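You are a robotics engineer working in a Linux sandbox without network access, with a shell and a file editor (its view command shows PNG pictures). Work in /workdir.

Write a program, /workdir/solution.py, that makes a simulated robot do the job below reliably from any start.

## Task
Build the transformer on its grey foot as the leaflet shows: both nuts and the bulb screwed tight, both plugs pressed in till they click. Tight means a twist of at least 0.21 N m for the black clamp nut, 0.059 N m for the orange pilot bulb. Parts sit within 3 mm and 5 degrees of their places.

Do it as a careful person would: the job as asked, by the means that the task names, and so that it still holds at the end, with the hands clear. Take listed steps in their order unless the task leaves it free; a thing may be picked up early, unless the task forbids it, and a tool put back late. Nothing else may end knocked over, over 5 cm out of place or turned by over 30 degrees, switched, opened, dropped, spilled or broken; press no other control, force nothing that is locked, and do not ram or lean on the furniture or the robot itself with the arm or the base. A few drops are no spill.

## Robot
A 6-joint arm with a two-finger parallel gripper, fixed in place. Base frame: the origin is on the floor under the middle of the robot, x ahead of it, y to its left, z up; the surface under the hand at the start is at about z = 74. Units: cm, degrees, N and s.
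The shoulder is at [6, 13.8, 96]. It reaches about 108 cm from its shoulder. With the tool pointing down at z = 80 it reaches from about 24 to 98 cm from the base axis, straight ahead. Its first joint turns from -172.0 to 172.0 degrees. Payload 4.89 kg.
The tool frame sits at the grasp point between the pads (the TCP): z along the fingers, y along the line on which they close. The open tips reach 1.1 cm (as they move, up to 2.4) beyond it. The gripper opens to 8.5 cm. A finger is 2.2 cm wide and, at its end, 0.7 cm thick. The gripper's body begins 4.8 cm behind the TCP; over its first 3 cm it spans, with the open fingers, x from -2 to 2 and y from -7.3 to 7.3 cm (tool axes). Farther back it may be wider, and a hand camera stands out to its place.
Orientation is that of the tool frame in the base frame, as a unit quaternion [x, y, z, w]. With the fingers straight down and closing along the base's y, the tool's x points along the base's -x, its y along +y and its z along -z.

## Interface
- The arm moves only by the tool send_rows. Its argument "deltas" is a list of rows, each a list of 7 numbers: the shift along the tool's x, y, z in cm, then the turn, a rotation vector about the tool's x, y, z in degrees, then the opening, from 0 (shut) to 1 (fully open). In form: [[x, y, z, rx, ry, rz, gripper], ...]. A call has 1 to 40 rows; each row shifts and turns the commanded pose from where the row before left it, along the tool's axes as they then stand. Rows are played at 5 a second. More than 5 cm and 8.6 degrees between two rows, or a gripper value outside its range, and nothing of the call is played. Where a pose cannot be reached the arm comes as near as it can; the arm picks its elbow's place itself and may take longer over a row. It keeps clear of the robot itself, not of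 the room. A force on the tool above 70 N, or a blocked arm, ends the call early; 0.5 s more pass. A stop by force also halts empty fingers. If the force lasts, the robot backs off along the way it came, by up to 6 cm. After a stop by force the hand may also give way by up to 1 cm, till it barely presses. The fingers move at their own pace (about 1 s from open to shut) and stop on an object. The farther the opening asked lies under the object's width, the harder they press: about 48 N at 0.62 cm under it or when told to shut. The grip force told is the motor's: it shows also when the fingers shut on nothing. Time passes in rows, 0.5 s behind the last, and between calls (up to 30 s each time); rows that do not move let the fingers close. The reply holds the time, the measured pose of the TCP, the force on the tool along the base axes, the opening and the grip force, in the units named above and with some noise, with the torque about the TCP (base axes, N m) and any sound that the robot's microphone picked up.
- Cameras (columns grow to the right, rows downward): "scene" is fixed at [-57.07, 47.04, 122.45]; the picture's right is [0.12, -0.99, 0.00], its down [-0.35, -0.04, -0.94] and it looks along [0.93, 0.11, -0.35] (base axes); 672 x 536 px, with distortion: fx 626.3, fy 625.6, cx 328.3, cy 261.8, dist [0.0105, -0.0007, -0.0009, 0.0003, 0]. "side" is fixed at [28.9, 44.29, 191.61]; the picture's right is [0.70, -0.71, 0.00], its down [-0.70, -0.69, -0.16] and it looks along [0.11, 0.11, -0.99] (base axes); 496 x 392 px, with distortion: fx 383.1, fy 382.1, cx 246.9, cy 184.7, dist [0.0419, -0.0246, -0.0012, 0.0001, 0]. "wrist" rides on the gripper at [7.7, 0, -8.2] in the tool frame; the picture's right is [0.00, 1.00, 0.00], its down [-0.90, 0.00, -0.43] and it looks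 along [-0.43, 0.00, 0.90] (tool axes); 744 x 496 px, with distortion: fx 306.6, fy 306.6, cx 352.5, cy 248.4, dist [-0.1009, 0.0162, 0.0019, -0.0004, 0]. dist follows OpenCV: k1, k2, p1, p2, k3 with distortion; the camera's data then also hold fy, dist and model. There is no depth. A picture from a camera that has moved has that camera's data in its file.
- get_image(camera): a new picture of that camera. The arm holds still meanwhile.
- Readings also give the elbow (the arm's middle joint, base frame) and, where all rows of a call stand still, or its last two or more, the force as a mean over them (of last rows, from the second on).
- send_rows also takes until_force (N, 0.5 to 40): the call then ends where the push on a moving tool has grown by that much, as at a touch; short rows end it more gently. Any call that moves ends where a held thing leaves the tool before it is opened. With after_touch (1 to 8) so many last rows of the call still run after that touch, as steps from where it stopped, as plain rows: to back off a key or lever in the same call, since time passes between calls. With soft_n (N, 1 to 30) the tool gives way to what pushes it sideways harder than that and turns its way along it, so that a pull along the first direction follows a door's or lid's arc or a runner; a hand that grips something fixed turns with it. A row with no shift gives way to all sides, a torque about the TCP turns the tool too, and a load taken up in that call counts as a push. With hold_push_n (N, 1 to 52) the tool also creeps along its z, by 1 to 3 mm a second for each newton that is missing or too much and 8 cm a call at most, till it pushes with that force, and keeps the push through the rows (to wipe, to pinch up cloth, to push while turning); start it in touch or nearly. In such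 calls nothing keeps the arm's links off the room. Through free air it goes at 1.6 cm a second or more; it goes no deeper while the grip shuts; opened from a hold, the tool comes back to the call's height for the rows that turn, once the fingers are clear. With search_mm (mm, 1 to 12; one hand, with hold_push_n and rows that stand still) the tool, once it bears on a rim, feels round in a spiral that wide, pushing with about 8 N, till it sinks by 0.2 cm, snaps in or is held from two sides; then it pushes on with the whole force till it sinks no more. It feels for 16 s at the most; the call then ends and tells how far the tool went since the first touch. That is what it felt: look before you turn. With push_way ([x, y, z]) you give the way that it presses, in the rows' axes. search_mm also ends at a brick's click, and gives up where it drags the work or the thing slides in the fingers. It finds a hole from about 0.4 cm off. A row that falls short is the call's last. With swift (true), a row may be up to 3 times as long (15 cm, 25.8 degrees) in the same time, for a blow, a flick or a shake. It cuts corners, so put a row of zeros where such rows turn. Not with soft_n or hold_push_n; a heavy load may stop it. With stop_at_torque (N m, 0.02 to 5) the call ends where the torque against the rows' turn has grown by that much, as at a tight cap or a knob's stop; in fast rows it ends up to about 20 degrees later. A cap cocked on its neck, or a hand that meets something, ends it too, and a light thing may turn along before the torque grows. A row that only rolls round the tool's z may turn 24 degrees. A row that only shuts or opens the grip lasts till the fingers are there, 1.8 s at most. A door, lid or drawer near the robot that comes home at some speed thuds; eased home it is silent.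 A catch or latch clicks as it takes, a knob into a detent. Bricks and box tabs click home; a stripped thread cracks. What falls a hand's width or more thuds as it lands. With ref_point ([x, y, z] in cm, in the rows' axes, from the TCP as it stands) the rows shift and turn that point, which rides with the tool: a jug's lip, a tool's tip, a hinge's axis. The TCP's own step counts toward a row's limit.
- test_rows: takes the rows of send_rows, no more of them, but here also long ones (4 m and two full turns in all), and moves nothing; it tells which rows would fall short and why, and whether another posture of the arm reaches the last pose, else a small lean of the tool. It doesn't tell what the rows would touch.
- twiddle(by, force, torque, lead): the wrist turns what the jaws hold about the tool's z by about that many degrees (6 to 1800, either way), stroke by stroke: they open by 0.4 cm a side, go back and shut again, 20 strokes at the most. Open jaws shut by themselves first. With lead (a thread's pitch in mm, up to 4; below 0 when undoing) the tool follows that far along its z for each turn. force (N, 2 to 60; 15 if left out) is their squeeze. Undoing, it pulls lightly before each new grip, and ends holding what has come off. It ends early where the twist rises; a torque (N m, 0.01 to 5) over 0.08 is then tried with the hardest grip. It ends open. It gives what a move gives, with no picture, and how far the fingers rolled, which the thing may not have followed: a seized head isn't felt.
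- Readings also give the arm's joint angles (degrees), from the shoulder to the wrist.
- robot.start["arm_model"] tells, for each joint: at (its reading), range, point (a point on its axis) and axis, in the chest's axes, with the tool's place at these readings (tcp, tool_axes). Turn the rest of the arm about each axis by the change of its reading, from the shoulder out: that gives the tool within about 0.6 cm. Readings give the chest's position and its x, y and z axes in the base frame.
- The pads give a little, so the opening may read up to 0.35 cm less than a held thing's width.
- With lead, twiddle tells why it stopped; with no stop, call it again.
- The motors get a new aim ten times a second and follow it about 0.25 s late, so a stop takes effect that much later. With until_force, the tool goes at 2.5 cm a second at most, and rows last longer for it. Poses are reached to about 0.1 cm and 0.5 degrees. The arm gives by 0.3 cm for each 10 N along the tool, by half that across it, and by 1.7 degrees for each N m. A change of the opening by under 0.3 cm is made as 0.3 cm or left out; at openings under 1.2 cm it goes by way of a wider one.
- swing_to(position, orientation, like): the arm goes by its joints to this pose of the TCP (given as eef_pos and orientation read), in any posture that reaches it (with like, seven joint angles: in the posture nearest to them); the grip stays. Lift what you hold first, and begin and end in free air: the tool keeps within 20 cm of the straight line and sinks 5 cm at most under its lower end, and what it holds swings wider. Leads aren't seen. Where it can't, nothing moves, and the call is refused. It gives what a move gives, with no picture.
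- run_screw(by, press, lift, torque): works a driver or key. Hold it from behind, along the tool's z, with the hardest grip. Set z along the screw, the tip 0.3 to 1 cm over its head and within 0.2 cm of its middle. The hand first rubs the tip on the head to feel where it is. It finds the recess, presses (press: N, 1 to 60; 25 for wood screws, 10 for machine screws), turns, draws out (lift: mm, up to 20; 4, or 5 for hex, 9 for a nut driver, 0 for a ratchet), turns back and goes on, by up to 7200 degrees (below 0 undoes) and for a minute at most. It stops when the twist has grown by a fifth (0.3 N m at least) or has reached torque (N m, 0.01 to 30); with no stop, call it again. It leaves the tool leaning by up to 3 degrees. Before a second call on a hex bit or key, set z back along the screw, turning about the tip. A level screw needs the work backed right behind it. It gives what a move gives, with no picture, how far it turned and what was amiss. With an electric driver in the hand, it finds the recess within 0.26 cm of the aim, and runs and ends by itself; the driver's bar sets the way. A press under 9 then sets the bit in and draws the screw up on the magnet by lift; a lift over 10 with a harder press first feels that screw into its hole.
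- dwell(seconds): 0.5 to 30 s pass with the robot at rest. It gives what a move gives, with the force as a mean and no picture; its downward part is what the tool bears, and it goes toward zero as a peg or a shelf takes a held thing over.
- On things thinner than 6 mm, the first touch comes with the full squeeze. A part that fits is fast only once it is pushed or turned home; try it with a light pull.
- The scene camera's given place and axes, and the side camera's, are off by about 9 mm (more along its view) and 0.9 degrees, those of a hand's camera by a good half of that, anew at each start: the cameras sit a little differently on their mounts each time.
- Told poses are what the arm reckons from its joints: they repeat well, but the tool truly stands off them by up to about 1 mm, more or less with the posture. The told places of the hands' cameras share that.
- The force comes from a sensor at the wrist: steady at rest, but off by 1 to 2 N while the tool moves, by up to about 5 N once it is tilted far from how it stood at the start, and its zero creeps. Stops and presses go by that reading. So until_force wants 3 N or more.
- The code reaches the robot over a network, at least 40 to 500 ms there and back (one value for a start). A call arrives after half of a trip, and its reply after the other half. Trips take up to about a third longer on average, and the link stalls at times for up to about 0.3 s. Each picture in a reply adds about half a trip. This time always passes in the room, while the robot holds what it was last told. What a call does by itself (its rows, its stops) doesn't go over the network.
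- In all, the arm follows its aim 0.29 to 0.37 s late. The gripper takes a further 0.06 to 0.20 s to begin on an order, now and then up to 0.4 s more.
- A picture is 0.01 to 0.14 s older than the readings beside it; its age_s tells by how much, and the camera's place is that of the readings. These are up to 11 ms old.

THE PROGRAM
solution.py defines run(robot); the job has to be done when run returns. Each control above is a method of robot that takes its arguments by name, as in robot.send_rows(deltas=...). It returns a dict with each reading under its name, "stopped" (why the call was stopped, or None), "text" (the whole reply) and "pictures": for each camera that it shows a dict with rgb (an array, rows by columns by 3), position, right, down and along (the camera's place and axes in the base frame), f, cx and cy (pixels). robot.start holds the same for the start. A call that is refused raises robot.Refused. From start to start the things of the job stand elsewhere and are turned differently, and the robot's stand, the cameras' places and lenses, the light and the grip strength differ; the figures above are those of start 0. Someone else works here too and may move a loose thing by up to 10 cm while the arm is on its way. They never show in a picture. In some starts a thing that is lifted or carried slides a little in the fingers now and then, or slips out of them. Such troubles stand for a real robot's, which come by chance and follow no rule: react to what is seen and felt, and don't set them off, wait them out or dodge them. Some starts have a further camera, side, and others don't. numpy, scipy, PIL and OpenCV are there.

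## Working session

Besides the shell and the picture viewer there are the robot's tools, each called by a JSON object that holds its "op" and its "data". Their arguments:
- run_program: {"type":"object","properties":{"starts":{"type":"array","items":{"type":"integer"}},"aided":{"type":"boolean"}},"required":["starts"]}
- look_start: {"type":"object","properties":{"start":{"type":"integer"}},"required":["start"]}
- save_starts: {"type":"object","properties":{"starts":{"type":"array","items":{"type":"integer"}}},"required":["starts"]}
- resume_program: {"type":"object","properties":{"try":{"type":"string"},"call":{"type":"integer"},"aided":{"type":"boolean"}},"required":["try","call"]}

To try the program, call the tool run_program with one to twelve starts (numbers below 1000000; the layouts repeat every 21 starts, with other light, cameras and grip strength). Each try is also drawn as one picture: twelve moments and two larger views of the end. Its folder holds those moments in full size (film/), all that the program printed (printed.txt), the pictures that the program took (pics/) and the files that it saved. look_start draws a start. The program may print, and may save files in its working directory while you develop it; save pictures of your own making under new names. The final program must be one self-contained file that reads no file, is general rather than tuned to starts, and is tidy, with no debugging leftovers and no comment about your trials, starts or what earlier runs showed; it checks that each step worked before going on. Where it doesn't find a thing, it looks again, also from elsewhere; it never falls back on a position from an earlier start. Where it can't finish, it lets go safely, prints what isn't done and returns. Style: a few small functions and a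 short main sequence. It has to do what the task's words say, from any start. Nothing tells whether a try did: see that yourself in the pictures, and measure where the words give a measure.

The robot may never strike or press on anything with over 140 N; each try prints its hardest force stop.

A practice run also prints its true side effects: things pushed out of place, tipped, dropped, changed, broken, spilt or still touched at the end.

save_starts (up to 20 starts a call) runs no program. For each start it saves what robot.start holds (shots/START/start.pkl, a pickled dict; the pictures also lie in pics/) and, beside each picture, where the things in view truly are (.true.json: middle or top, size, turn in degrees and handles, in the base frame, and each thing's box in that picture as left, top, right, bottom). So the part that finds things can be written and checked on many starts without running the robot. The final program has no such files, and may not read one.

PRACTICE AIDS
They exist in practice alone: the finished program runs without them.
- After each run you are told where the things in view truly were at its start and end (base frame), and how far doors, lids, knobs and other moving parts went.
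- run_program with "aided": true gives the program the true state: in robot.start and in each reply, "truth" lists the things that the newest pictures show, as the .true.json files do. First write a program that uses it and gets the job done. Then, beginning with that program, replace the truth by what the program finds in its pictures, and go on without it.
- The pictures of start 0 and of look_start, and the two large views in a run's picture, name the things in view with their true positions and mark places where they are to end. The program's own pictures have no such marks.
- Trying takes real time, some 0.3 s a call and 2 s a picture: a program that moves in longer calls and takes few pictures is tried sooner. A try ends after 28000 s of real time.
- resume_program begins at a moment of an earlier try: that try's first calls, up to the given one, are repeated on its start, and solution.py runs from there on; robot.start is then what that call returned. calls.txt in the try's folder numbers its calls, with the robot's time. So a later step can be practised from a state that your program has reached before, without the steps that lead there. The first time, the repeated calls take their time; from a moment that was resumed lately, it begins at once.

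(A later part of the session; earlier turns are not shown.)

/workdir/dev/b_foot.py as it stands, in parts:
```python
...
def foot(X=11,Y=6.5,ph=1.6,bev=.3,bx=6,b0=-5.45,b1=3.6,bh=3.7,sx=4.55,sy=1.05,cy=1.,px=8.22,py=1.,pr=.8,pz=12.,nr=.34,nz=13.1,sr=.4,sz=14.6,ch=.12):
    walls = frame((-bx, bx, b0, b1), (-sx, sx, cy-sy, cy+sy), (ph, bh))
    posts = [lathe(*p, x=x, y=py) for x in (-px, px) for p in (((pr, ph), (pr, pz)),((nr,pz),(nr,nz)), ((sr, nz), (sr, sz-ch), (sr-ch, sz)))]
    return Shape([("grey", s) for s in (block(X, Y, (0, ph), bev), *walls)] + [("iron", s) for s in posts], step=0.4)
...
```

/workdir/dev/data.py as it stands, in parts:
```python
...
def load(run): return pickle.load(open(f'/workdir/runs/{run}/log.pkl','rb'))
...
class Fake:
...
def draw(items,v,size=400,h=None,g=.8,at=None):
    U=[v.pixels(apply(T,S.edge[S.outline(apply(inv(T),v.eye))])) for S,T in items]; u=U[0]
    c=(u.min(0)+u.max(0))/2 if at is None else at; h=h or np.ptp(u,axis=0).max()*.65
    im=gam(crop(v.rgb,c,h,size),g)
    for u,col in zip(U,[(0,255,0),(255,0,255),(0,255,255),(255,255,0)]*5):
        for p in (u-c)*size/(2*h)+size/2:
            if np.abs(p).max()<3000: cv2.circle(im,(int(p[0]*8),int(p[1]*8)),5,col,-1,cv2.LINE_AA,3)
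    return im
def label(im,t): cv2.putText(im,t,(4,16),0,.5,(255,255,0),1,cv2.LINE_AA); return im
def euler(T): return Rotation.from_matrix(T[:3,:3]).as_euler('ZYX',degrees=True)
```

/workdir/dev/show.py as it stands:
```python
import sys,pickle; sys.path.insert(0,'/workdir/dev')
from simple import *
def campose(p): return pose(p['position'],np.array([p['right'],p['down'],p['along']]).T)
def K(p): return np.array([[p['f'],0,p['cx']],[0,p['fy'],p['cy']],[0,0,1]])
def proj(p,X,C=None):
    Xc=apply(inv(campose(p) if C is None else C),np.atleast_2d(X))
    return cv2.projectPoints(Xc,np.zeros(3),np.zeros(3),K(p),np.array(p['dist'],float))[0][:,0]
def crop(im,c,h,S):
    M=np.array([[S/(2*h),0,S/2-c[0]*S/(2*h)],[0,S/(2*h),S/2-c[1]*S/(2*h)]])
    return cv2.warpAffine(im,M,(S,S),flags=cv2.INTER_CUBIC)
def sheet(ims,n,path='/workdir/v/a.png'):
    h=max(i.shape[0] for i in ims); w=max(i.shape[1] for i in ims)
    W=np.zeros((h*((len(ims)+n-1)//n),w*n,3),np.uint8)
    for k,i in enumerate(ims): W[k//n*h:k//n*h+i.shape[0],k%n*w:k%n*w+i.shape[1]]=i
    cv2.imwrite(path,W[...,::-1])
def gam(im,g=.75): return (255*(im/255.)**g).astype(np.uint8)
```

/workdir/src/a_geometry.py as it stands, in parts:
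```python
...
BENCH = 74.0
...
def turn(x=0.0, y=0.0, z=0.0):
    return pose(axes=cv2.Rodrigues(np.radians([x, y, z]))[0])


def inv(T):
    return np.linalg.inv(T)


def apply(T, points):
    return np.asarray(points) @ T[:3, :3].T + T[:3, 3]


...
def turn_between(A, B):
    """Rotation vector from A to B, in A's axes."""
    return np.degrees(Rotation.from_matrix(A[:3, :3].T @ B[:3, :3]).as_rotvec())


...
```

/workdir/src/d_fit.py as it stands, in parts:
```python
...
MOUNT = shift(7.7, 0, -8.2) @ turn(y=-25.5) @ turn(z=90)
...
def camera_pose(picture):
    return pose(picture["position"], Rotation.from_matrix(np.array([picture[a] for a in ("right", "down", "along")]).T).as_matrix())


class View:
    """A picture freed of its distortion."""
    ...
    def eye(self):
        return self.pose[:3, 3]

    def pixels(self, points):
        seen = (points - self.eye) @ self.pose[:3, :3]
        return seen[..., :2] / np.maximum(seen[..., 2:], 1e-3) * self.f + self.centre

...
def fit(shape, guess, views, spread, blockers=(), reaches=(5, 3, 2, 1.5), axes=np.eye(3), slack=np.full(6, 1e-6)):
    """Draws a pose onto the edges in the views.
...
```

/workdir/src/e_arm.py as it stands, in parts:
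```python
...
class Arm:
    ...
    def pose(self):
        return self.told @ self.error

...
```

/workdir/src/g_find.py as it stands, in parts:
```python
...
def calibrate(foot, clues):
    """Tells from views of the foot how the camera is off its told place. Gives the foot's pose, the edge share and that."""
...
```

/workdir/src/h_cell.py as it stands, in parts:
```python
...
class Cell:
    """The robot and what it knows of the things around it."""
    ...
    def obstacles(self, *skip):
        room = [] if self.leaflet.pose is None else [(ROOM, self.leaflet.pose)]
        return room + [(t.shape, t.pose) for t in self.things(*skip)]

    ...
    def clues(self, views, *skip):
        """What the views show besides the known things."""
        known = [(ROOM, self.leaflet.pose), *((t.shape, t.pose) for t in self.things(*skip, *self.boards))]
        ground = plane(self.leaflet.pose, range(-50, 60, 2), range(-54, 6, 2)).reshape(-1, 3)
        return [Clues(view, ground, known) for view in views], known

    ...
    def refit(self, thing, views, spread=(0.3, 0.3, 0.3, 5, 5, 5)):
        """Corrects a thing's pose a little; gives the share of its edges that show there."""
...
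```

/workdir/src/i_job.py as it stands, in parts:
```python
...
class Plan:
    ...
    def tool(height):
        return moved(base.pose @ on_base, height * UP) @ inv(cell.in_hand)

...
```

```bash
cd /workdir && cat src/g_find.py | sed -n 1,225p
```

```text
from f_world import *

# ---------------------------------------------------------------- finding things in pictures

# Brightness, warmth and purple tint, all as logarithms against the bench: (middle, spread).
COLOURS = {"bench": ((-0.05, 0, 0), (0.27, 0.045, 0.016)), "wood": ((-0.1, 0.57, -0.04), (0.3, 0.09, 0.022)),
           "wall": ((0.3, 0.08, 0.025), (0.25, 0.04, 0.015)), "paper": ((0.4, 0.11, -0.003), (0.3, 0.06, 0.02)),
           "grey": ((-0.6, -0.09, -0.02), (0.35, 0.05, 0.022)), "iron": ((-0.3, 0.02, 0.022), (0.4, 0.08, 0.015)),
           "black": ((-1.2, 0.04, 0.01), (0.35, 0.1, 0.035)), "white": ((0.35, 0.09, 0.003), (0.3, 0.05, 0.016)),
           "steel": ((0.1, 0.06, 0.016), (0.3, 0.06, 0.015)), "brass": ((-0.15, 1.0, -0.23), (0.4, 0.25, 0.08)),
           "blue": ((-0.55, -0.85, 0.1), (0.4, 0.22, 0.06)), "red": ((-0.85, 1.05, 0.45), (0.35, 0.2, 0.09)),
           "copper": ((-0.75, 1.2, 0.03), (0.35, 0.25, 0.06)), "yellow": ((0, 1.45, -0.47), (0.4, 0.25, 0.11)),
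           "orange": ((-0.1, 1.3, -0.08), (0.3, 0.25, 0.09))}
SIDES = np.array([heading(137.508 * i) * np.sqrt(1 - z * z) + z * UP for i, z in enumerate(np.linspace(-0.99, 0.99, 110))])


def plane(T, xs, ys):
    """A grid of points in the ground plane of a pose."""
    return apply(T, np.stack(np.meshgrid(xs, ys, 0, indexing="ij"), -1)[:, :, 0])


def density(tones, colour):
    middle, spread = np.float32(COLOURS[colour])
    return (1 + (((tones - middle) / spread) ** 2).sum(-1) / 6) ** -4 / spread.prod()


class Clues:
    """The colours and edges in a view, less what the hand and the known things cover."""

    def __init__(self, view, ground, known):
        self.view, self.open = view, view.valid.copy()
        for body, T in (view.hand, *known):
            for hull in body.hulls:
                view.paint(self.open, apply(T, hull.points[hull.vertices]))
        self.open = cv2.erode(self.open, np.ones((5, 5)))
        at = view.pixels(ground)[None]
        logs = np.log(sample(view.rgb, at)[sample(self.open, at, cv2.INTER_NEAREST) > 0] + 8.0).reshape(-1, 3)
        self.mix = np.float32([[0, 1, 0.5], [1, 0, -1], [0, -1, 0.5]])
        tones = np.vstack([logs @ self.mix, [(4.8, -0.07, -0.01)] * 5])
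        self.bench = np.float32([np.median(tones[:, 0]), *np.median(tones[np.abs(tones[:, 1] + 0.07) < 0.2, 1:], axis=0)])

    def maps(self, colours, box):
        """Within a box of the picture: the edges as doubled angles, and the likeness (-1 to 1) to each colour."""
        view, shown = self.view, np.float32(self.open[box][..., None])
        tones = np.log(cv2.GaussianBlur(view.rgb[box] + np.float32(8), (0, 0), 0.9)) @ self.mix - self.bench
        usual = ("bench", "wood", "wall") if "paper" in colours else ("bench", "wood")
        ground = sum(density(tones, c) for c in usual if c not in colours) + 0.6
        likeness = np.stack([2 / (1 + ground / density(tones, c)) - 1 for c in colours], -1)
        dx, dy = view.dx[box], view.dy[box]
        edges = np.stack([(dx * dx - dy * dy).sum(2), (2 * dx * dy).sum(2)], -1)
        return edges / (np.linalg.norm(edges, axis=2, keepdims=True) + 0.05) * shown, likeness * shown


@lru_cache(None)
def aspects(shape, count=48):
    """For each side of a shape: even samples of the edges and of the skin that show, and how much there is of each."""
    def even(chosen, weights):
        return chosen[np.searchsorted(np.cumsum(weights), (np.arange(count) + 0.5) / count * weights.sum())], weights.sum()

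    rows = []
    for side in SIDES:
        eye = shape.middle + side * (25 + shape.radius)
        edge, skin = shape.outline(eye), shape.face(eye)
        skin = skin if len(skin) else np.arange(1)
        rows.append((*even(edge, np.linalg.norm(np.cross(shape.along[edge], side), axis=1)),
                     *even(skin, np.maximum(shape.normal[skin] @ side, 0.01))))
    edge, length, skin, area = map(np.array, zip(*rows))
    return edge, length / length.mean(), skin, area / area.mean()


class Judge:
    """Rates many poses of a shape at once, all near one spot."""

    def __init__(self, shape, clues, spot, reach):
        self.shape, self.pivot, self.patches = shape, shape.skin.mean(0), []
        colours, self.channel = np.unique(shape.colour, return_inverse=True)
        around = spot + (shape.radius + reach) * SIDES
        shown = {c: sample(c.open, c.view.pixels(spot + shape.radius * 0.6 * SIDES)[None]).mean() for c in clues}
        clues = sorted((c for c in clues if shown[c] > 0.3), key=lambda c: np.linalg.norm(c.view.eye - spot) / shown[c])[:5]
        self.witnesses = sum(shown[c] for c in clues) + 0.2
        for clue in clues:
            at = np.clip(clue.view.pixels(around), 0, clue.open.shape[::-1]).astype(int)
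            corner, end = at.min(0), at.max(0)
            self.patches.append((clue.view, corner, clue.maps(list(colours), np.s_[corner[1]:end[1], corner[0]:end[0]]),
                                 clue.view.f / np.linalg.norm(clue.view.eye - spot)))

    def focus(self, blur):
        """Blurs the maps by so many cm."""
        self.blurred = []
        for view, corner, maps, scale in self.patches:
            width = max(blur * scale, 0.8)
            step = max(width / 1.5, 1)
            small = (cv2.resize(m, None, fx=1 / step, fy=1 / step, interpolation=cv2.INTER_AREA) for m in maps)
            edges, likeness = (cv2.GaussianBlur(m, (0, 0), width / step) for m in small)
            self.blurred.append((view, corner, step, edges * np.float32(np.hypot(1, width / 1.5) ** 0.8), likeness))

    def rate(self, places, axes):
        """The pivot stands at the places, turned to the axes."""
        shape, (edge, length, skin, area), total = self.shape, aspects(self.shape), 0
        for view, corner, step, edges, likeness in self.blurred:
            side = (np.einsum("nij,ni->nj", axes, view.eye - places) @ SIDES.T).argmax(1)
            turned, offset = np.float32(axes.transpose(0, 2, 1) @ view.pose[:3, :3]), np.float32((places - view.eye) @ view.pose[:3, :3])

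            def seen(points):
                points = np.float32(points - self.pivot) @ turned + offset[:, None]
                flat = points[..., :2] / np.maximum(points[..., 2:], 1)
                return flat, (flat * view.f + np.float32(view.centre - corner + 0.5)) / step - 0.5

            flat, at = seen(shape.edge[edge[side]])
            along = np.float32(shape.along)[edge[side]] @ turned
            u, v = (along[..., i] - flat[..., i] * along[..., 2] for i in (0, 1))
            found = sample(edges, at)
            total += length[side] * ((found[..., 0] * (v * v - u * u) - found[..., 1] * 2 * u * v) / (u * u + v * v + 1e-6)).mean(1)
            found = sample(likeness, seen(shape.skin[skin[side]])[1]).reshape(*at.shape[:2], -1)
            total += 0.7 * area[side] * np.take_along_axis(found, self.channel[skin[side]][..., None], 2).mean((1, 2))
        return total / self.witnesses


def improve(judge, places, axes, blurs, loose, brood=24):
    """Lets each pose climb by random steps while the maps come into focus; gives them with their ratings, best first."""
    count, sway = len(places), (1, 1, 0.7 * loose, 0.8 * loose, 0.8 * loose, 1)
    for blur in blurs:
        judge.focus(blur)
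        for _ in range(4):
            steps = CHANCE.normal(size=(count, brood, 6)) * sway * blur * np.linspace(0, 1.2, brood)[:, None]
            steps = (steps * (CHANCE.random(steps.shape) < 0.6)).reshape(-1, 6)
            turns = Rotation.from_rotvec(steps[:, 3:] * 2 / judge.shape.radius).as_matrix()
            places, axes = places.repeat(brood, 0) + steps[:, :3], turns @ axes.repeat(brood, 0)
            low = places[:, 2] + (axes[:, 2] @ (judge.shape.corners[::2] - judge.pivot).T).min(1) - BENCH
            ratings = judge.rate(places, axes) - 0.1 * np.maximum(-low - 0.1, low - 1.9).clip(0) + 0.1 * axes[:, 2, 2].clip(-1, 0)
            best = ratings.reshape(count, brood).argmax(1) + brood * np.arange(count)
            places, axes, ratings = places[best], axes[best], ratings[best]
    order = np.argsort(-ratings)
    return places[order], axes[order], ratings[order]


def search(thing, clues, spot, yaws, thorough, count=2500):
    """The rating and the pose of the best match for a thing near a spot, turned within a range of yaws."""
    shape, loose = thing.shape, bool(thing.grips)
    reach, coarse = 0.5 + 0.4 * shape.radius, 0.12 + 0.09 * shape.radius
    judge = Judge(shape, clues, spot, 2 * reach)
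    if not judge.patches:
        return -1, None
    lying = np.array([resting(thing, up, np.zeros(3), 0) for up in thing.rests[:1] * 2 + thing.rests])
    lying = lying[CHANCE.integers(len(lying), size=count)]
    tilts = CHANCE.normal(size=(count, 3)) * (20, 20, 0) * CHANCE.random((count, 1)) * loose
    axes = (Rotation.from_rotvec(tilts, True) * Rotation.from_rotvec(CHANCE.uniform(*yaws, (count, 1)) * UP, True)).as_matrix() @ lying[:, :3, :3]
    places = spot + CHANCE.normal(size=(count, 3)) * reach / 2
    places[:, 2] = BENCH + 0.9 * CHANCE.random(count) * loose - (axes[:, 2] @ (shape.corners - judge.pivot).T).min(1)
    judge.focus(coarse)
    best = np.argsort(-judge.rate(places, axes))[:30]
    if thing.pose is not None and np.linalg.norm(apply(thing.pose, judge.pivot) - spot) < 2 * reach:
        places[best[-1]], axes[best[-1]] = apply(thing.pose, judge.pivot), thing.pose[:3, :3]
    blurs = np.geomspace(coarse, 0.06 + 0.02 * shape.radius, 4)
    places, axes, ratings = improve(judge, places[best], axes[best], blurs, loose)
    if thorough:
        others = Rotation.create_group("O" if loose else "C4" if np.ptp(yaws) > 180 else "C1").as_matrix()
        places, axes, ratings = improve(judge, np.vstack([places[:6], [places[0]] * len(others)]),
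                                        np.vstack([axes[:6], axes[0] @ others]), blurs[[1, 1, 2, 3, 3]], loose)
    return ratings[0], pose(places[0], axes[0]) @ pose(-judge.pivot)


def likely_spots(thing, clues, grid, count):
    """The places on a grid where most of the views show a thing's colours."""
    shape = thing.shape
    colour = max(set(shape.colour), key=lambda c: np.sum(shape.colour == c) * (c != "copper"))
    places = grid + UP * (0.45 + apply(resting(thing, thing.rests[0], np.zeros(3), 0), shape.skin)[:, 2].mean())
    votes, voters = 0, 0.7
    for clue in clues:
        at, shown = clue.view.pixels(places), clue.open[::2, ::2]
        likeness = clue.maps([colour], np.s_[::2, ::2])[1][..., 0]
        votes, voters = votes + sample(likeness + shown, at / 2), voters + sample(shown, at / 2)
    size = shape.radius / np.linalg.norm(grid[0, 0] - grid[0, 1])
    votes = ndimage.gaussian_filter(votes / voters, size / 4)
    peaks = (votes == ndimage.maximum_filter(votes, int(size) + 2)) & (votes > 0.3 * votes.max())
    return places[peaks][np.argsort(-votes[peaks])[:count]]


def find(thing, clues, grid, blockers, count=4, yaws=(0, 360)):
    """Looks for a thing over a grid of places. Gives how sure it is (about 1 at best) and the pose."""
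    spread = (0.5, 0.5, 0.5, 10, 10, 10) if thing.grips else (2, 2, 0.2, 0.3, 0.3, 5)

    def trial(spot, thorough):
        rating, T = search(thing, clues, spot, yaws, thorough)
        if rating <= 0:
            return 0, None, spot
        T, share, _ = fit(thing.shape, T, [clue.view for clue in clues], spread, blockers, (3, 2, 2, 1.5)[not thorough:])
        return min(rating, 1.5) * share, T, spot

    trials = sorted((trial(spot, False) for spot in likely_spots(thing, clues, grid, count)), key=lambda t: -t[0])
    trials += [trial(spot, True) for merit, _, spot in trials[:2] if merit > 0.6 * trials[0][0]]
    return max(trials, key=lambda t: t[0], default=(0, None))[:2]


def calibrate(foot, clues):
    """Tells from views of the foot how the camera is off its told place. Gives the foot's pose, the edge share and that."""
    shape, views, seen = foot.shape, [clue.view for clue in clues], []
    for clue in clues:
        T = search(foot, [clue], apply(foot.pose, shape.middle), bearing(foot.pose[:3, 0]) + np.array([-10, 10]), True)[1]
        T, share, _ = fit(shape, foot.pose if T is None else T, [clue.view], (1, 1, 1, 2, 2, 3), (), (7, 5, 3, 2))
        seen.append((share ** 2, clue.view.pixels(apply(T, shape.corners[::8]))))

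    def misses(x):
        corners = apply(foot.pose @ shift(*x[6:8]) @ turn(z=x[8]), shape.corners[::8])
        return np.ravel([weight * (view.pixels(apply(view.pose @ inv(view.pose @ nudge(x[:6])), corners)) - at)
                         for view, (weight, at) in zip(views, seen)])

    x = least_squares(lambda x: np.r_[misses(x), x], np.zeros(9), loss="soft_l1").x
    for view in views:
        view.pose = view.pose @ nudge(x[:6])
    T, share, fix = fit(shape, foot.pose @ shift(*x[6:8]) @ turn(z=x[8]), views, (1, 1, 0.08, 0.05, 0.05, 3), (), (4, 3, 2, 1.5, 1.5),
                        slack=(0.5, 0.5, 0.8, 1, 1, 1))
    return T, share, nudge(x[:6]) @ fix


def work_bearing(picture):
    """In which direction from the shoulder the scene camera shows the wooden boards."""
    view = View(picture, np.eye(4), OPEN)
    bearings = np.arange(-100, 140, 2)
    at = view.pixels(np.array([[r * heading(b) + (*SHOULDER[:2], BENCH) for b in bearings] for r in range(36, 100, 2)]))
    red, green, blue = (sample(view.rgb, at) + 1.0).transpose(2, 0, 1)
    wood = (red > 1.35 * blue) & (green > 1.15 * blue) & (sample(view.valid, at) > 0)
    if not wood.any():
        raise Trouble("the boards are not to be seen")
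    return np.percentile(bearings[wood.nonzero()[1]], [3, 97]).mean()
```

```bash
cd /workdir/dev && cat > final.py <<'E'
# views from the pics/ folder of a run of the final build, by call number
from data import *
import glob,json
class Run:
    def __init__(s,prefix):
        s.d=sorted(glob.glob(f'/workdir/runs/{prefix}*'))[-1]
        calls=[int(l.split()[0]) for l in open(s.d+'/calls.txt') if 'get_image' in l]
        files=sorted((f for f in glob.glob(s.d+'/pics/*_wrist.json') if '/000_' not in f),key=lambda f:int(f.split('/')[-1].split('_')[0]))
        s.files=dict(zip(calls,files)); s.calls=calls; s.fix=np.eye(4)
    def pic(s,n):
        f=s.files[n]; p=json.load(open(f)); p['rgb']=cv2.imread(f[:-4]+'png')[...,::-1].copy(); return p
    def view(s,n,width=0):
        p=s.pic(n); return View(p,camera_pose(p)@inv(MOUNT),width,s.fix)
E
cat > t.py <<'E'
from final import *
R=Run('028'); cell=Cell(Fake())
cell.foot.pose=pose((59.6,45.5,BENCH))@turn(z=-126.3)
cell.leaflet.pose=pose((73.3,65.6,BENCH))@turn(z=-45)
close=[R.view(n,8.5) for n in R.calls[3:8]]
cell.foot.pose,share,R.fix=calibrate(cell.foot,cell.clues(close,cell.foot)[0]); print(cell.foot.pose[:3,3],euler(cell.foot.pose),share,R.fix[:3,3])
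for p in cell.parts[:-1]: p.pose=p.base.pose@p.seat
ims=[]
for th,pairs in ((cell.parts[8],[(425,427),(459,461),(491,493)]),(cell.parts[9],[(538,540),(569,571),(603,606),(616,618),(634,637),(647,649),(694,696),(725,727)])):
  for a,b in pairs:
    seat=th.pose=th.base.pose@th.seat; V=[R.view(a),R.view(b)]
    sh=cell.refit(th,V,(0.2,0.2,0.2,2,2,3))
    print(th.name,a,b,(inv(seat)@th.pose)[:3,3],turn_between(seat,th.pose),round(sh,2))
    if a in (425,538,616): ims+=[label(draw([(th.shape,th.pose)],v,400),str(n)) for v,n in zip(V,(a,b))]
sheet(ims,3)
E
OMP_NUM_THREADS=1 python t.py
```

```text
[59.62 45.42 74.04] [-125.85   -0.01    0.03] 0.8609130916320418 [ 0.14  0.36 -1.34]
plug 425 427 [-0.19  0.    0.02] [-0.27  0.73 -0.88] 0.95
plug 459 461 [ 0.16 -0.27 -0.07] [-0.33  0.47 -0.71] 0.42
plug 491 493 [-0.06  0.   -0.04] [-1.23 -0.46  0.17] 0.93
holder 538 540 [-0.2  -0.02  0.02] [-0.5   0.06 -1.15] 0.93
holder 569 571 [-0.19 -0.03  0.06] [-0.16 -0.18 -1.1 ] 0.92
holder 603 606 [-0.16 -0.1  -0.14] [ 0.34  0.62 -0.84] 0.85
holder 616 618 [-0.21 -0.02  0.  ] [-0.26 -0.14 -1.29] 0.93
holder 634 637 [-0.22 -0.06  0.03] [-0.07 -0.27 -0.63] 0.95
holder 647 649 [-0.19 -0.03  0.03] [-0.22 -0.45 -1.17] 0.92
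holder 694 696 [-0.21 -0.03  0.06] [-0.01 -0.3  -1.4 ] 0.92
holder 725 727 [-0.24 -0.02  0.06] [-0.09 -0.22 -1.47] 0.92
```

```bash
cd /workdir && for d in runs/02[2-7]*; do echo "$d: $(grep -A1 -E '^sits (yoke|saddle|core|plug|holder|bulb)' $d/log.txt | grep -E '^sits|^off' | tr -s ' ' | sed 's/\[[^]]*\] \([01]\.[0-9]*\)$/\1/' | tr '\n' ';' | cut -c1-900)"; done
```

```text
runs/022_start2: 
runs/023_start2: 
runs/024_start4: sits core [0.01 0.06 0.01] 0.84;sits yoke [-0.03 0. -0.07] 0.88;sits saddle [-0.22 0.03 0.02] 0.83;sits saddle [-0.3 0.1 -0.03] 0.9;sits saddle [ 0.02 -0. 0.02] 0.83;sits plug [-0.08 -0.19 0.53] 0.96;sits plug [-0.05 -0.18 0.04] 0.91;sits holder [-0.01 0.05 0.48] 0.89;sits holder [0.1 0.03 0.07] 0.87;sits bulb [ 0.01 -0.03 0.72] 0.35;sits bulb [-0.01 0.04 0.73] 0.45;
runs/024_start5: sits core [-0.02 -0.04 0.01] 0.78;sits yoke [-0.04 -0.06 -0. ] 0.8;sits saddle [-0.28 -0.01 -0.08] 0.88;sits saddle [-0.28 -0.1 0.05] 0.79;sits saddle [-0.01 0.03 0.01] 0.9;sits plug [-0.21 0.07 0.58] 0.91;sits plug [-0.19 0.07 0.1 ] 0.86;sits holder [ 0.09 -0.02 0.56] 0.88;sits holder [ 0.12 -0.02 -0.01] 0.82;sits bulb [ 0.04 -0.16 0.19] 0.44;sits bulb [ 0.13 -0.18 0.12] 0.45;sits bulb [ 0.07 -0.24 0.09] 0.36;
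runs/025_start4: sits bulb [-0.02 0.05 0.56] 0.85;sits bulb [-0.01 -0.1 0.02] 0.83;
runs/026_start6: sits core [ 0.01 0.03 -0.01] 0.83;sits yoke [-0.02 0.01 -0.04] 0.94;sits saddle [-0.14 -0.03 0.06] 0.86;sits plug [ 0.03 -0.15 0.67] 0.86;sits plug [ 0.08 -0.05 -0.02] 0.93;sits holder [ 0.03 -0.14 0.66] 0.85;sits holder [ 0.04 -0.12 0.09] 0.9;sits bulb [-0.01 0.03 0.63] 0.89;sits bulb [-0.11 -0.04 -0.04] 0.69;
runs/026_start7: sits core [ 0.06 -0.06 -0.02] 0.83;sits yoke [-0.03 -0.04 -0.04] 0.92;sits saddle [-0.14 -0. 0.02] 0.85;sits plug [-0.07 0.02 0.62] 0.89;sits plug [-0.08 -0.02 -0.09] 0.94;sits holder [-0.11 0.13 0.57] 0.92;sits holder [-0.09 0.1 -0. ] 0.87;sits bulb [-0.04 -0.07 0.43] 0.77;sits bulb [-0.11 -0.02 -0.02] 0.79;
runs/026_start8: sits core [ 0.01 0.02 -0.01] 0.81;sits yoke [ 0.05 0.04 -0.04] 0.93;sits saddle [-0.02 0.11 0.03] 0.8;sits plug [-0.01 -0.08 0.59] 0.89;sits plug [-0.07 -0.01 -0.05] 0.93;sits holder [0. 0.01 0.51] 0.92;sits holder [ 0. -0.02 -0.03] 0.9;sits bulb [-0.03 -0.06 0.62] 0.85;sits bulb [-0.09 -0.07 0.09] 0.84;
runs/027_start10: sits core [ 0.04 0.03 -0.04] 0.71;off nominal [ 0.07 0.04 -0.04];sits yoke [-0.03 0.02 -0.05] 0.89;off nominal [-0.01 0.04 -0.1 ];sits saddle [-0.18 -0.05 0.05] 0.92;sits saddle [-0.18 -0.04 0.06] 0.82;sits saddle [-0.11 -0.01 0.03] 0.91;off nominal [-0.15 -0.04 -0.07];sits plug [ 0.08 -0.06 0.62] 0.9;sits plug [ 0.11 -0.11 -0. ] 0.95;off nominal [ 0.17 -0.01 -0.03];sits plug [-0.02 0.03 -0.03] 0.95;sits holder [-0.01 -0.11 0.63] 0.92;sits holder [ 0.04 -0.13 -0.02] 0.92;off nominal [ 0.13 -0.08 -0.05];sits holder [-0. -0.02 -0.05] 0.89;
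runs/027_start12: sits core [-0.02 0.03 0.01] 0.85;off nominal [-0.02 0.04 0.01];sits yoke [-0.01 0.03 -0.09] 0.91;off nominal [-0.05 0.04 -0.07];sits saddle [-0.13 0. 0. ] 0.87;off nominal [-0.21 0.05 -0.07];sits plug [-0.08 -0.03 0.54] 0.97;sits plug [-0.06 -0.02 -0.04] 0.9;off nominal [-0.04 0.06 -0.08];sits holder [-0.02 -0.15 0.61] 0.89;sits holder [-0.04 -0.14 0.03] 0.93;off nominal [-0.06 -0.08 -0. ];sits bulb [0.02 0.03 0.52] 0.91;sits bulb [-0.04 -0.08 -0.06] 0.83;off nominal [-0.14 -0.11 -0.07];sits bulb [-0.13 -0.1 0.06] 0.85;
runs/027_start2: sits core [0.02 0.02 0.04] 0.75;off nominal [-0. 0.04 0.04];sits yoke [-0.11 0.03 0.06] 0.97;off nominal [-0.1 0.06 0.1 ];sits saddle [ 0.02 0.06 -0.08] 0.86;off nominal [-0.04 0.1 0.02];sits plug [ 0.01 -0.06 0.58] 0.88;sits plug [-0.05 -0.06 0.08] 0.91;off nominal [-0.07 -0.02 0.04];sits holder [ 0.12 -0.08 0.6 ] 0.88;sits holder [ 0.16 -0.07 0.09] 0.89;off nominal [0.13 0.03 0.1 ];sits bulb [ 0.07 -0.1 0.55] 0.95;sits bulb [ 0.02 -0.17 -0.08] 0.87;off nominal [ 0.13 -0.07 0.02];
runs/027_start9: sits core [ 0.01 0.02 -0.04] 0.73;off nominal [-0.01 0.02 -0.04];sits yoke [-0.1 0.03 0.11] 0.86;off nominal [-0.09 0.07 0.07];sits saddle [ 0.01 0.14 -0.16] 0.81;off nominal [-0.09 0.21 -0.09];sits plug [ 0. -0.22 0.6 ] 0.88;sits plug [ 0.05 -0.15 -0.1 ] 0.84;off nominal [ 0.01 -0.05 -0.15];sits holder [0.06 0.01 0.63] 0.85;sits holder [ 0.04 -0.04 0.04] 0.78;off nominal [ 0.12 0.01 -0.06];sits bulb [-0.01 0.06 0.65] 0.81;sits bulb [-0.15 0.01 -0.03] 0.71;off nominal [-0.06 0.05 -0.09];
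```

```bash
cd /workdir/dev && cat > t.py <<'E'
from final import *
R=Run('028'); cell=Cell(Fake())
cell.foot.pose=pose((59.6,45.5,BENCH))@turn(z=-126.3)
cell.leaflet.pose=pose((73.3,65.6,BENCH))@turn(z=-45)
close=[R.view(n,8.5) for n in R.calls[3:8]]
cell.foot.pose,share,R.fix=calibrate(cell.foot,cell.clues(close,cell.foot)[0]); F=cell.foot.pose.copy()
for p in cell.parts[:-1]: p.pose=p.base.pose@p.seat
for ns in ((186,188,190),(257,259,262),(313,315,317),(355,357,359,361),(398,400,402),(433,435,437),(548,550,552),(704,706,708)):
    V=[R.view(n) for n in ns]; T,sh,_=fit(cell.foot.shape,F,V,(.5,.5,.05,.05,.05,2),cell.obstacles(cell.foot)[1:],(5,3,2,1.5))
    print(ns,(inv(F)@T)[:3,3],turn_between(F,T),round(sh,2))
E
OMP_NUM_THREADS=1 python t.py; grep -n twiddle ../runs/028_start13/calls.txt
```

```text
(186, 188, 190) [-0.05  0.03  0.05] [-0.01  0.02 -0.08] 0.77
(257, 259, 262) [ 0.01  0.07 -0.04] [ 0.01  0.02 -0.01] 0.82
(313, 315, 317) [-0.04 -0.09  0.01] [ 0.02 -0.01 -0.1 ] 0.73
(355, 357, 359, 361) [-0.06 -0.01  0.05] [-0.01  0.02 -0.22] 0.8
(398, 400, 402) [-0.04 -0.13 -0.05] [ 0.01 -0.   -0.74] 0.48
(433, 435, 437) [-0.05  0.    0.07] [-0.02  0.02 -0.24] 0.78
(548, 550, 552) [-0.06 -0.02  0.06] [-0.02  0.01 -0.01] 0.8
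(704, 706, 708) [-0.06 -0.03  0.07] [-0.02  0.02 -0.01] 0.77
265:265 577.7 s twiddle
266:266 642.9 s twiddle
267:267 678.1 s twiddle
304:304 805.1 s twiddle
305:305 870.9 s twiddle
306:306 906.3 s twiddle
```

```bash
cd /workdir && for d in runs/02[4-7]*; do echo "$d:"; awk '/^== saddle/{f=1} /^== bar/{f=0} f' $d/log.txt | grep -E '^(take|   held|      base|down|sits|   slid|   felt)|until_force=7' | tr -s ' ' | cut -c1-170; done 2>/dev/null | head -120
```

```text
runs/024_start4:
take saddle shift [0.01 0.41] [0.87 0.91] lean 2.0 grasp [-0. 0. 2.62] [0. 1. 0.] [ 0. 0. -1.] 4.8 yoke
 slid? 0.56 0.87
 held [-0.4 -0.01 0.48] [-0. -2.51 -0.03] 0.87
 base [0. 0. 0.] [-0. 0. -0.06] 0.84
 held [ 0. -0. -0.] [ 0. -0.13 -0.01] 0.84
 base [0. 0.02 0. ] [-0. 0. 0.05] 0.83
 #175 360s 9 until_force=7 p=47.68 58.81 87.60 F=-0.1 -0.3 1.1 M=0.02 -0.01 0.03 w=3.04/51 stopped in row 9: touch 
down to -0.27
sits saddle [-0.22 0.03 0.02] [0.61 0.58 0.28] 0.83
sits saddle [-0.3 0.1 -0.03] [-2.5 0.76 0.14] 0.9
take saddle shift [0.02 0.64] [0.86 0.83] lean 2.0 grasp [-0. 0. 1.92] [0. 1. 0.] [ 0. 0. -1.] 4.8 yoke
 held [-0.01 -0.02 -0. ] [ 0.02 0.1 -0.09] 0.77
 base [ 0. -0.01 0. ] [-0. 0. 0.21] 0.85
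 held [-0. 0.01 -0. ] [0. 0.02 0.02] 0.8
 base [0. 0.01 0. ] [-0. -0. -0.18] 0.86
 #210 408s 8 until_force=7 p=47.85 58.80 86.86 F=-1.0 -0.5 0.8 M=0.06 -0.14 0.01 w=3.2/50 stopped in row 8: touch 
down to 0.09
sits saddle [ 0.02 -0. 0.02] [0.22 0.1 0.4 ] 0.83
runs/024_start5:
take saddle shift [0.02 1.34] [0.75 0.66] lean 17.0 grasp [-0. 0. 3.02] [0. 1. 0.] [ 0. 0. -1.] 4.8 yoke
 slid? 0.27 0.66
 held [-0.43 0.01 0.47] [ 0.04 -0.19 -0.02] 0.66
 base [-0.01 0.01 0. ] [ 0. 0. -0.17] 0.93
 slid? 0.64 0.65
 held [ 0. 0.01 -0. ] [ 0.04 -0.01 -0.01] 0.64
 base [ 0.01 -0.01 -0. ] [0. 0. 0.12] 0.78
 #180 387s 9 until_force=7 p=70.78 17.76 87.98 F=-1.4 -0.3 6.2 M=0.09 0.04 0.03 w=3.2/39 
take saddle shift [0.02 0.78] [0.84 0.78] lean 2.0 grasp [-0. 0. 2.62] [0. 1. 0.] [ 0. 0. -1.] 4.8 yoke
 slid? 0.49 0.66
 held [-0.37 0.01 0.44] [ 0.01 -2.76 0.04] 0.66
 base [-0.05 0.01 -0. ] [-0.01 0. -1.25] 0.77
 slid? 0.59 0.69
 held [ 0. 0.01 -0. ] [ 0. -0.1 0.01] 0.59
 base [-0.02 0.01 -0. ] [-0. 0.01 -0.08] 0.74
 #211 442s 9 until_force=7 p=70.92 18.00 88.34 F=-0.6 0.0 0.6 M=-0.01 -0.10 0.00 w=3.04/39 stopped in row 7: touch 
down to 0.42
 slid? 0.58 0.69
 held [-0. -0. 0.] [-0.01 0.02 -0.01] 0.58
 base [-0. 0. 0.] [0. 0. 0.26] 0.8
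 held [ 0. -0. -0.] [ 0. -0.02 -0. ] 0.65
 base [-0.01 -0. -0. ] [0. 0. 0.] 0.83
 #218 454s 9 until_force=7 p=70.85 18.07 87.55 F=0.0 0.6 0.8 M=-0.08 -0.06 0.00 w=3.04/39 stopped in row 9: touch 
down to -0.37
sits saddle [-0.28 -0.01 -0.08] [1.12 0.83 0.21] 0.88
sits saddle [-0.28 -0.1 0.05] [1.59 2.48 0.45] 0.79
take saddle shift [0.02 3.75] [0.78 0.89] lean 11.0 grasp [0.16 0. 1.91] [0. 1. 0.] [-0.13 0. -0.99] 4.8 yoke
 held [0.01 0.01 0.01] [0.02 0.06 0.01] 0.72
 base [0. 0.01 0. ] [-0. 0. 0.05] 0.9
 slid? 0.6 0.62
 held [0. 0. 0.] [-0. -0.05 -0. ] 0.6
 base [-0.01 0.02 0. ] [-0. 0. 0.2] 0.84
 #269 540s 9 until_force=7 p=70.92 18.51 86.67 F=-0.3 0.1 0.0 M=-0.03 -0.08 0.02 w=3.2/39 stopped in row 9: touch 
down to 0.0
sits saddle [-0.01 0.03 0.01] [-1.91 0.03 -0.07] 0.9
runs/025_start4:
runs/026_start6:
take saddle shift [0.01 0.51] [0.74 0.74] lean 20.0 grasp [-0. 0. 3.02] [0. 1. 0.] [ 0. 0. -1.] 4.8 yoke
 slid? 0.48 0.87
 held [-0.35 0. 0.49] [ 0.01 -0.59 -0.01] 0.87
 base [ 0. -0. 0.] [-0. 0.01 0.16] 0.84
 felt [ 0.21 0. -0.31]
 held [ 0. 0. -0.] [-0.01 0.02 -0.01] 0.89
 base [0.01 0.01 0. ] [-0. 0. 0.08] 0.72
 #166 338s 8 until_force=7 p=40.02 61.45 88.06 F=-0.3 0.6 1.0 M=-0.08 -0.04 0.00 w=3.08/46 stopped in row 8: touch 
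down to 0.05
sits saddle [-0.14 -0.03 0.06] [-1.47 0.8 0.16] 0.86
runs/026_start7:
take saddle shift [0.02 1.25] [0.9 0.87] lean 3.0 grasp [-0. 0. 2.62] [0. 1. 0.] [ 0. 0. -1.] 4.8 yoke
take saddle shift [0.02 1.38] [0.88 0.87] lean 3.0 grasp [0. 0. 2.62] [ 0. -1. 0.] [-0. 0. -1.] 4.8 yoke
 slid? 0.51 0.72
 held [-0.04 0.01 0.03] [ 0.03 1.52 -0.02] 0.72
 base [0. 0.01 0. ] [-0. 0. -0.1] 0.79
 felt [-0.09 0. 0.13]
 held [-0. 0. -0.] [ 0.03 0.06 -0.03] 0.74
 base [ 0.01 -0. 0. ] [ 0. -0. 0.12] 0.93
 #210 425s 8 until_force=7 p=41.08 58.63 87.57 F=0.8 0.3 1.1 M=-0.01 0.11 0.02 w=3.04/41 stopped in row 8: touch 
down to -0.03
sits saddle [-0.14 -0. 0.02] [ 1.39 -0.55 0.58] 0.85
runs/026_start8:
take saddle shift [0.03 0.81] [0.86 0.95] lean 11.0 grasp [0.21 0. 2.31] [0. 1. 0.] [-0.13 0. -0.99] 4.8 yoke
 slid? 0.53 0.8
 held [-0.06 -0.01 0.14] [ 0. 0.37 -0.03] 0.8
 base [-0. 0.01 -0. ] [ 0. 0. -0.13] 0.71
 felt [-0.02 -0. 0.02]
 held [-0. -0. 0.] [-0.01 -0.01 0. ] 0.73
 base [-0.02 0.01 -0. ] [ 0. -0. 0.25] 0.8
 #181 387s 9 until_force=7 p=65.55 -10.98 87.24 F=0.6 0.8 -0.1 M=-0.10 0.16 0.01 w=3.2/41 stopped in row 9: touch 
down to -0.06
sits saddle [-0.02 0.11 0.03] [-0.23 0.49 -0.43] 0.8
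runs/027_start10:
take saddle shift [0.06 6.25] [0.82 0.93] lean 6.0 grasp [-0. 0. 2.62] [0. 1. 0.] [ 0. 0. -1.] 4.8 yoke
 slid? 0.48 0.68
 held [-0.48 -0. 0.53] [-0.01 -4.14 -0.01] 0.68
 base [0.01 0.01 0. ] [-0. 0. -0.27] 0.85
 felt [ 0.19 0. -0.27]
 held [ 0. -0.01 -0. ] [-0.01 0.07 -0.01] 0.66
 base [-0. 0.02 0. ] [-0. -0. 0.1] 0.8
 #183 415s 9 until_force=7 p=64.01 -7.11 87.62 F=0.6 -0.3 0.9 M=0.02 0.04 0.03 w=3.04/41 stopped in row 9: touch 
down to -0.0
sits saddle [-0.18 -0.05 0.05] [ 1.65 -0.05 0.27] 0.92
sits saddle [-0.18 -0.04 0.06] [ 0.47 0.32 -0.26] 0.82
take saddle shift [0.02 0.9 ] [0.86 0.85] lean 7.0 grasp [0.16 0. 1.91] [ 0. -1. 0.] [-0.13 0. -0.99] 4.8 yoke
 slid? 0.63 0.8
 held [ 0.05 -0.01 -0.12] [ 0.03 0.7 -0.07] 0.8
 base [-0.04 -0.02 0. ] [0.01 0.01 0.5 ] 0.74
 felt [-0.12 -0. 0.17]
 held [ 0. -0. -0.] [ 0.03 0.08 -0.03] 0.76
 base [-0.04 -0.01 -0. ] [0.01 0. 1.01] 0.75
 #221 478s 9 until_force=7 p=63.83 -6.90 86.71 F=-0.4 -0.5 1.1 M=0.01 0.00 0.04 w=3.2/42 stopped in row 9: touch 
down to 0.01
sits saddle [-0.11 -0.01 0.03] [-0.04 0.1 -0.58] 0.91
runs/027_start12:
take saddle shift [0.03 2.8 ] [0.83 0.94] lean 4.0 grasp [-0. 0. 2.62] [0. 1. 0.] [ 0. 0. -1.] 4.8 yoke
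 slid? 0.56 0.71
 held [-0.26 0. 0.35] [-0.02 -8.71 0.03] 0.71
 base [-0.02 0. -0. ] [-0. -0. 0.02] 0.79
 felt [-0.02 -0. 0.02]
 held [-0. 0.01 -0. ] [-0.02 -0.05 0.04] 0.68
 base [0.01 0.01 0. ] [-0. 0. 0.09] 0.83
```

```bash
cd /workdir && awk '/^== saddle/{f=1} /^== bar/{f=0} f' runs/027_start10/log.txt | tr -s ' ' | cut -c1-150 | sed -n 1,40p; cd dev; cat > t.py <<'E'
from data import *
D=load('027_start10'); cell=Cell(Fake()); th=cell.parts[4]
L=[l for l in D['log'] if l['tag']=='saddle' and l['state'] and l['state']['held']==4]
ims=[]
for l in (L[0],L[1],L[2]):
    S=l['state']; v=view(l,S['fix']); v.tool=v.tool@S['error']; T=v.tool@S['gripped']
    c=v.pixels(apply(T,th.shape.middle)[None])[0]
    ims+=[label(gam(crop(v.rgb,c,80,400),.5),str(l['n'])),draw([(th.shape,T)],v,400,80,.5,c)]
sheet(ims[::2]+ims[1::2],3)
E
OMP_NUM_THREADS=1 python t.py
```

```text
== saddle 163 t=345
 #164 375s 13 p=47.52 30.44 85.85 F=0.0 0.7 0.0 M=0.01 0.05 0.00 w=2.85/0 
 #165 pic 59 saddle
 #166 380s 17 p=45.85 30.29 85.86 F=0.4 0.0 0.2 M=0.01 0.05 0.01 w=2.85/0 
 #167 pic 60 saddle
locate saddle 1.13 [-0.02 0.07 -0.05]
 #168 384s 2 p=45.85 30.29 85.86 F=0.3 0.0 0.1 M=0.00 0.03 0.00 w=4.83/0 
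 #169 389s 22 p=45.97 31.32 82.58 F=0.1 0.1 0.4 M=0.00 0.05 0.03 w=4.83/0 
 #170 pic 61 saddle
take saddle shift [0.06 6.25] [0.82 0.93] lean 6.0 grasp [-0. 0. 2.62] [0. 1. 0.] [ 0. 0. -1.] 4.8 yoke
 #171 391s 3 p=46.45 30.95 80.57 F=-0.1 0.4 0.1 M=-0.05 0.02 0.01 w=4.83/0 
 #172 394s 3 until_force=8 p=46.58 30.91 77.58 F=0.3 0.0 -0.1 M=-0.02 0.06 0.03 w=4.83/0 
 #173 396s 2 p=46.59 30.90 77.62 F=0.3 -0.1 1.3 M=-0.05 0.13 0.02 w=3.07/42 
 #174 397s 3 p=46.57 30.90 80.06 F=-0.2 0.0 -0.4 M=0.00 0.00 0.01 w=3.04/42 
 #175 401s 15 p=64.40 -7.03 90.10 F=0.6 -0.6 -0.1 M=0.00 -0.02 0.02 w=3.04/42 
 #176 pic 62 saddle
 slid? 0.48 0.68
 held [-0.48 -0. 0.53] [-0.01 -4.14 -0.01] 0.68
 base [0.01 0.01 0. ] [-0. 0. -0.27] 0.85
 #177 404s 4 p=64.48 -6.61 90.03 F=-0.0 -0.2 -0.4 M=0.09 -0.01 0.01 w=3.04/42 
 #178 408s 21 until_force=4 p=64.47 -6.61 88.41 F=0.2 -0.1 1.8 M=-0.01 0.00 0.01 w=3.04/42 stopped in row 18: touch 
 felt [ 0.19 0. -0.27]
 #179 409s 1 p=64.45 -6.60 89.22 F=0.8 0.2 -0.3 M=-0.03 0.14 0.00 w=3.04/41 
 #180 411s 3 p=64.03 -7.09 89.22 F=0.4 -0.1 0.3 M=0.02 0.10 0.00 w=3.04/42 
 #181 pic 63 saddle
 held [ 0. -0.01 -0. ] [-0.01 0.07 -0.01] 0.66
 base [-0. 0.02 0. ] [-0. -0. 0.1] 0.8
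 #182 413s 3 p=63.98 -7.10 88.80 F=0.2 -0.2 0.4 M=-0.02 0.01 0.03 w=3.04/42 
 #183 415s 9 until_force=7 p=64.01 -7.11 87.62 F=0.6 -0.3 0.9 M=0.02 0.04 0.03 w=3.04/41 stopped in row 9: touch 
down to -0.0
 #184 417s 2 p=64.01 -7.11 87.62 F=0.6 -0.2 0.5 M=0.01 0.08 0.02 w=3.97/0 
 #185 419s 5 p=64.01 -7.12 92.61 F=0.2 0.1 0.1 M=0.00 0.03 0.00 w=3.97/0 
 #186 pic 64 saddle
 #187 423s 14 p=63.02 -7.55 95.57 F=0.4 -0.2 0.0 M=-0.01 0.08 -0.01 w=3.97/0 
 #188 pic 65 saddle
sits saddle [-0.18 -0.05 0.05] [ 1.65 -0.05 0.27] 0.92
! Trouble: the saddle does not sit in its place.
 #189 425s 2 p=63.02 -7.55 95.57 F=0.4 -0.2 0.1 M=0.08 0.07 0.00 w=3.97/0 
 #190 427s 5 p=63.05 -7.57 100.53 F=0.1 0.2 -0.2 M=-0.03 0.05 -0.01 w=3.97/0 
 #191 428s 3 until_force=25 p=63.06 -7.57 101.57 F=0.6 -0.3 -0.3 M=0.05 0.09 0.00 w=3.97/0 Traceback (most recent call last):
  File "/workdir/dev/t.py", line 3, in <module>
    L=[l for l in D['log'] if l['tag']=='saddle' and l['state'] and l['state']['held']==4]
                                                     ~^^^^^^^^^
KeyError: 'state'
```

View /workdir/v/a.png

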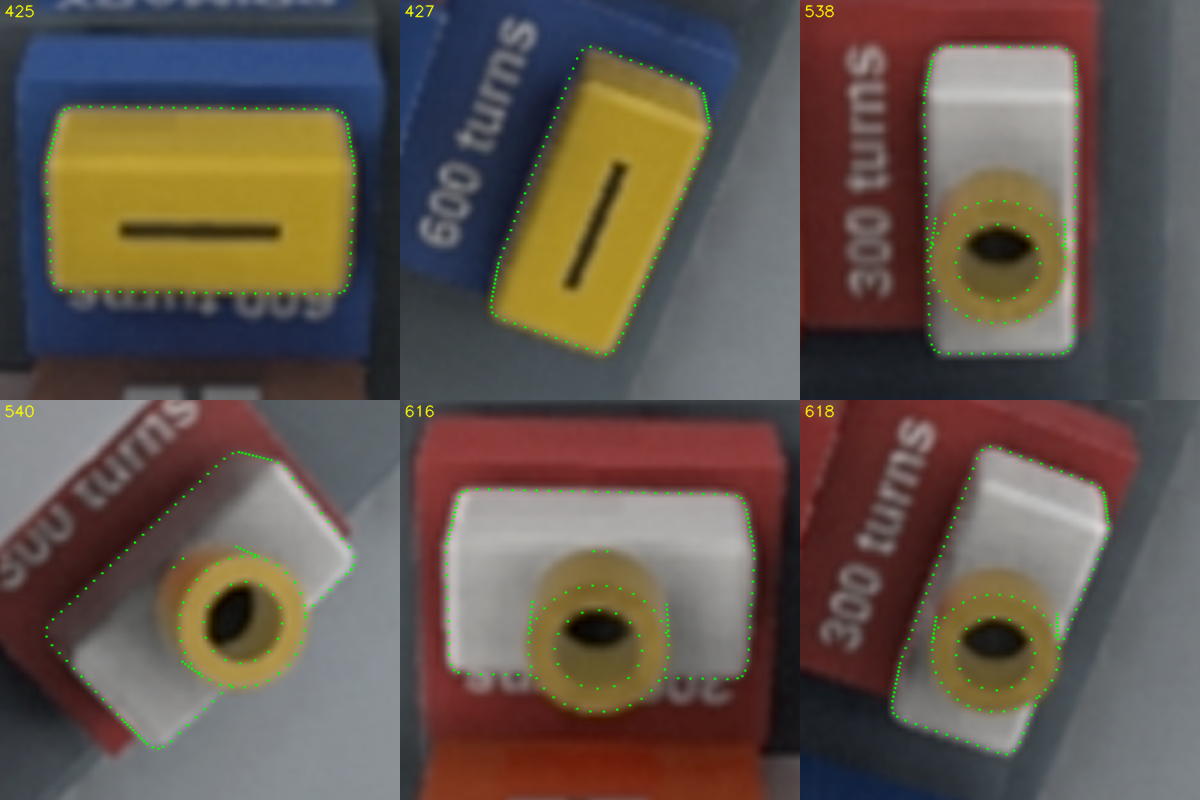

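```bash
cd /workdir/dev; cat > t.py <<'E'
from data import *
D=load('027_start10'); cell=Cell(Fake()); th=cell.parts[4]; fix=list(D['states'].values())[-1]['fix']
ims=[]
g1=pose((0,0,2.62),np.c_[(-1,0,0),(0,1,0),(0,0,-1)])
g2=pose((0.16,0,1.91),np.c_[(.99,0,-.13),(0,-1,0),(-.13,0,-.99)])
for n,g in ((176,g1),(181,g1),(214,g2)):
    l=min(D['log'],key=lambda l:abs(l['n']-n)); v=view(l,fix); T=v.tool@inv(g)
    c=v.pixels(apply(T,th.shape.middle)[None])[0]
    ims+=[label(gam(crop(v.rgb,c,80,400),.5),str(l['n'])),draw([(th.shape,T)],v,400,80,.5,c)]
sheet(ims[::2]+ims[1::2],3)
E
OMP_NUM_THREADS=1 python t.py
```

```text
(no output)
```

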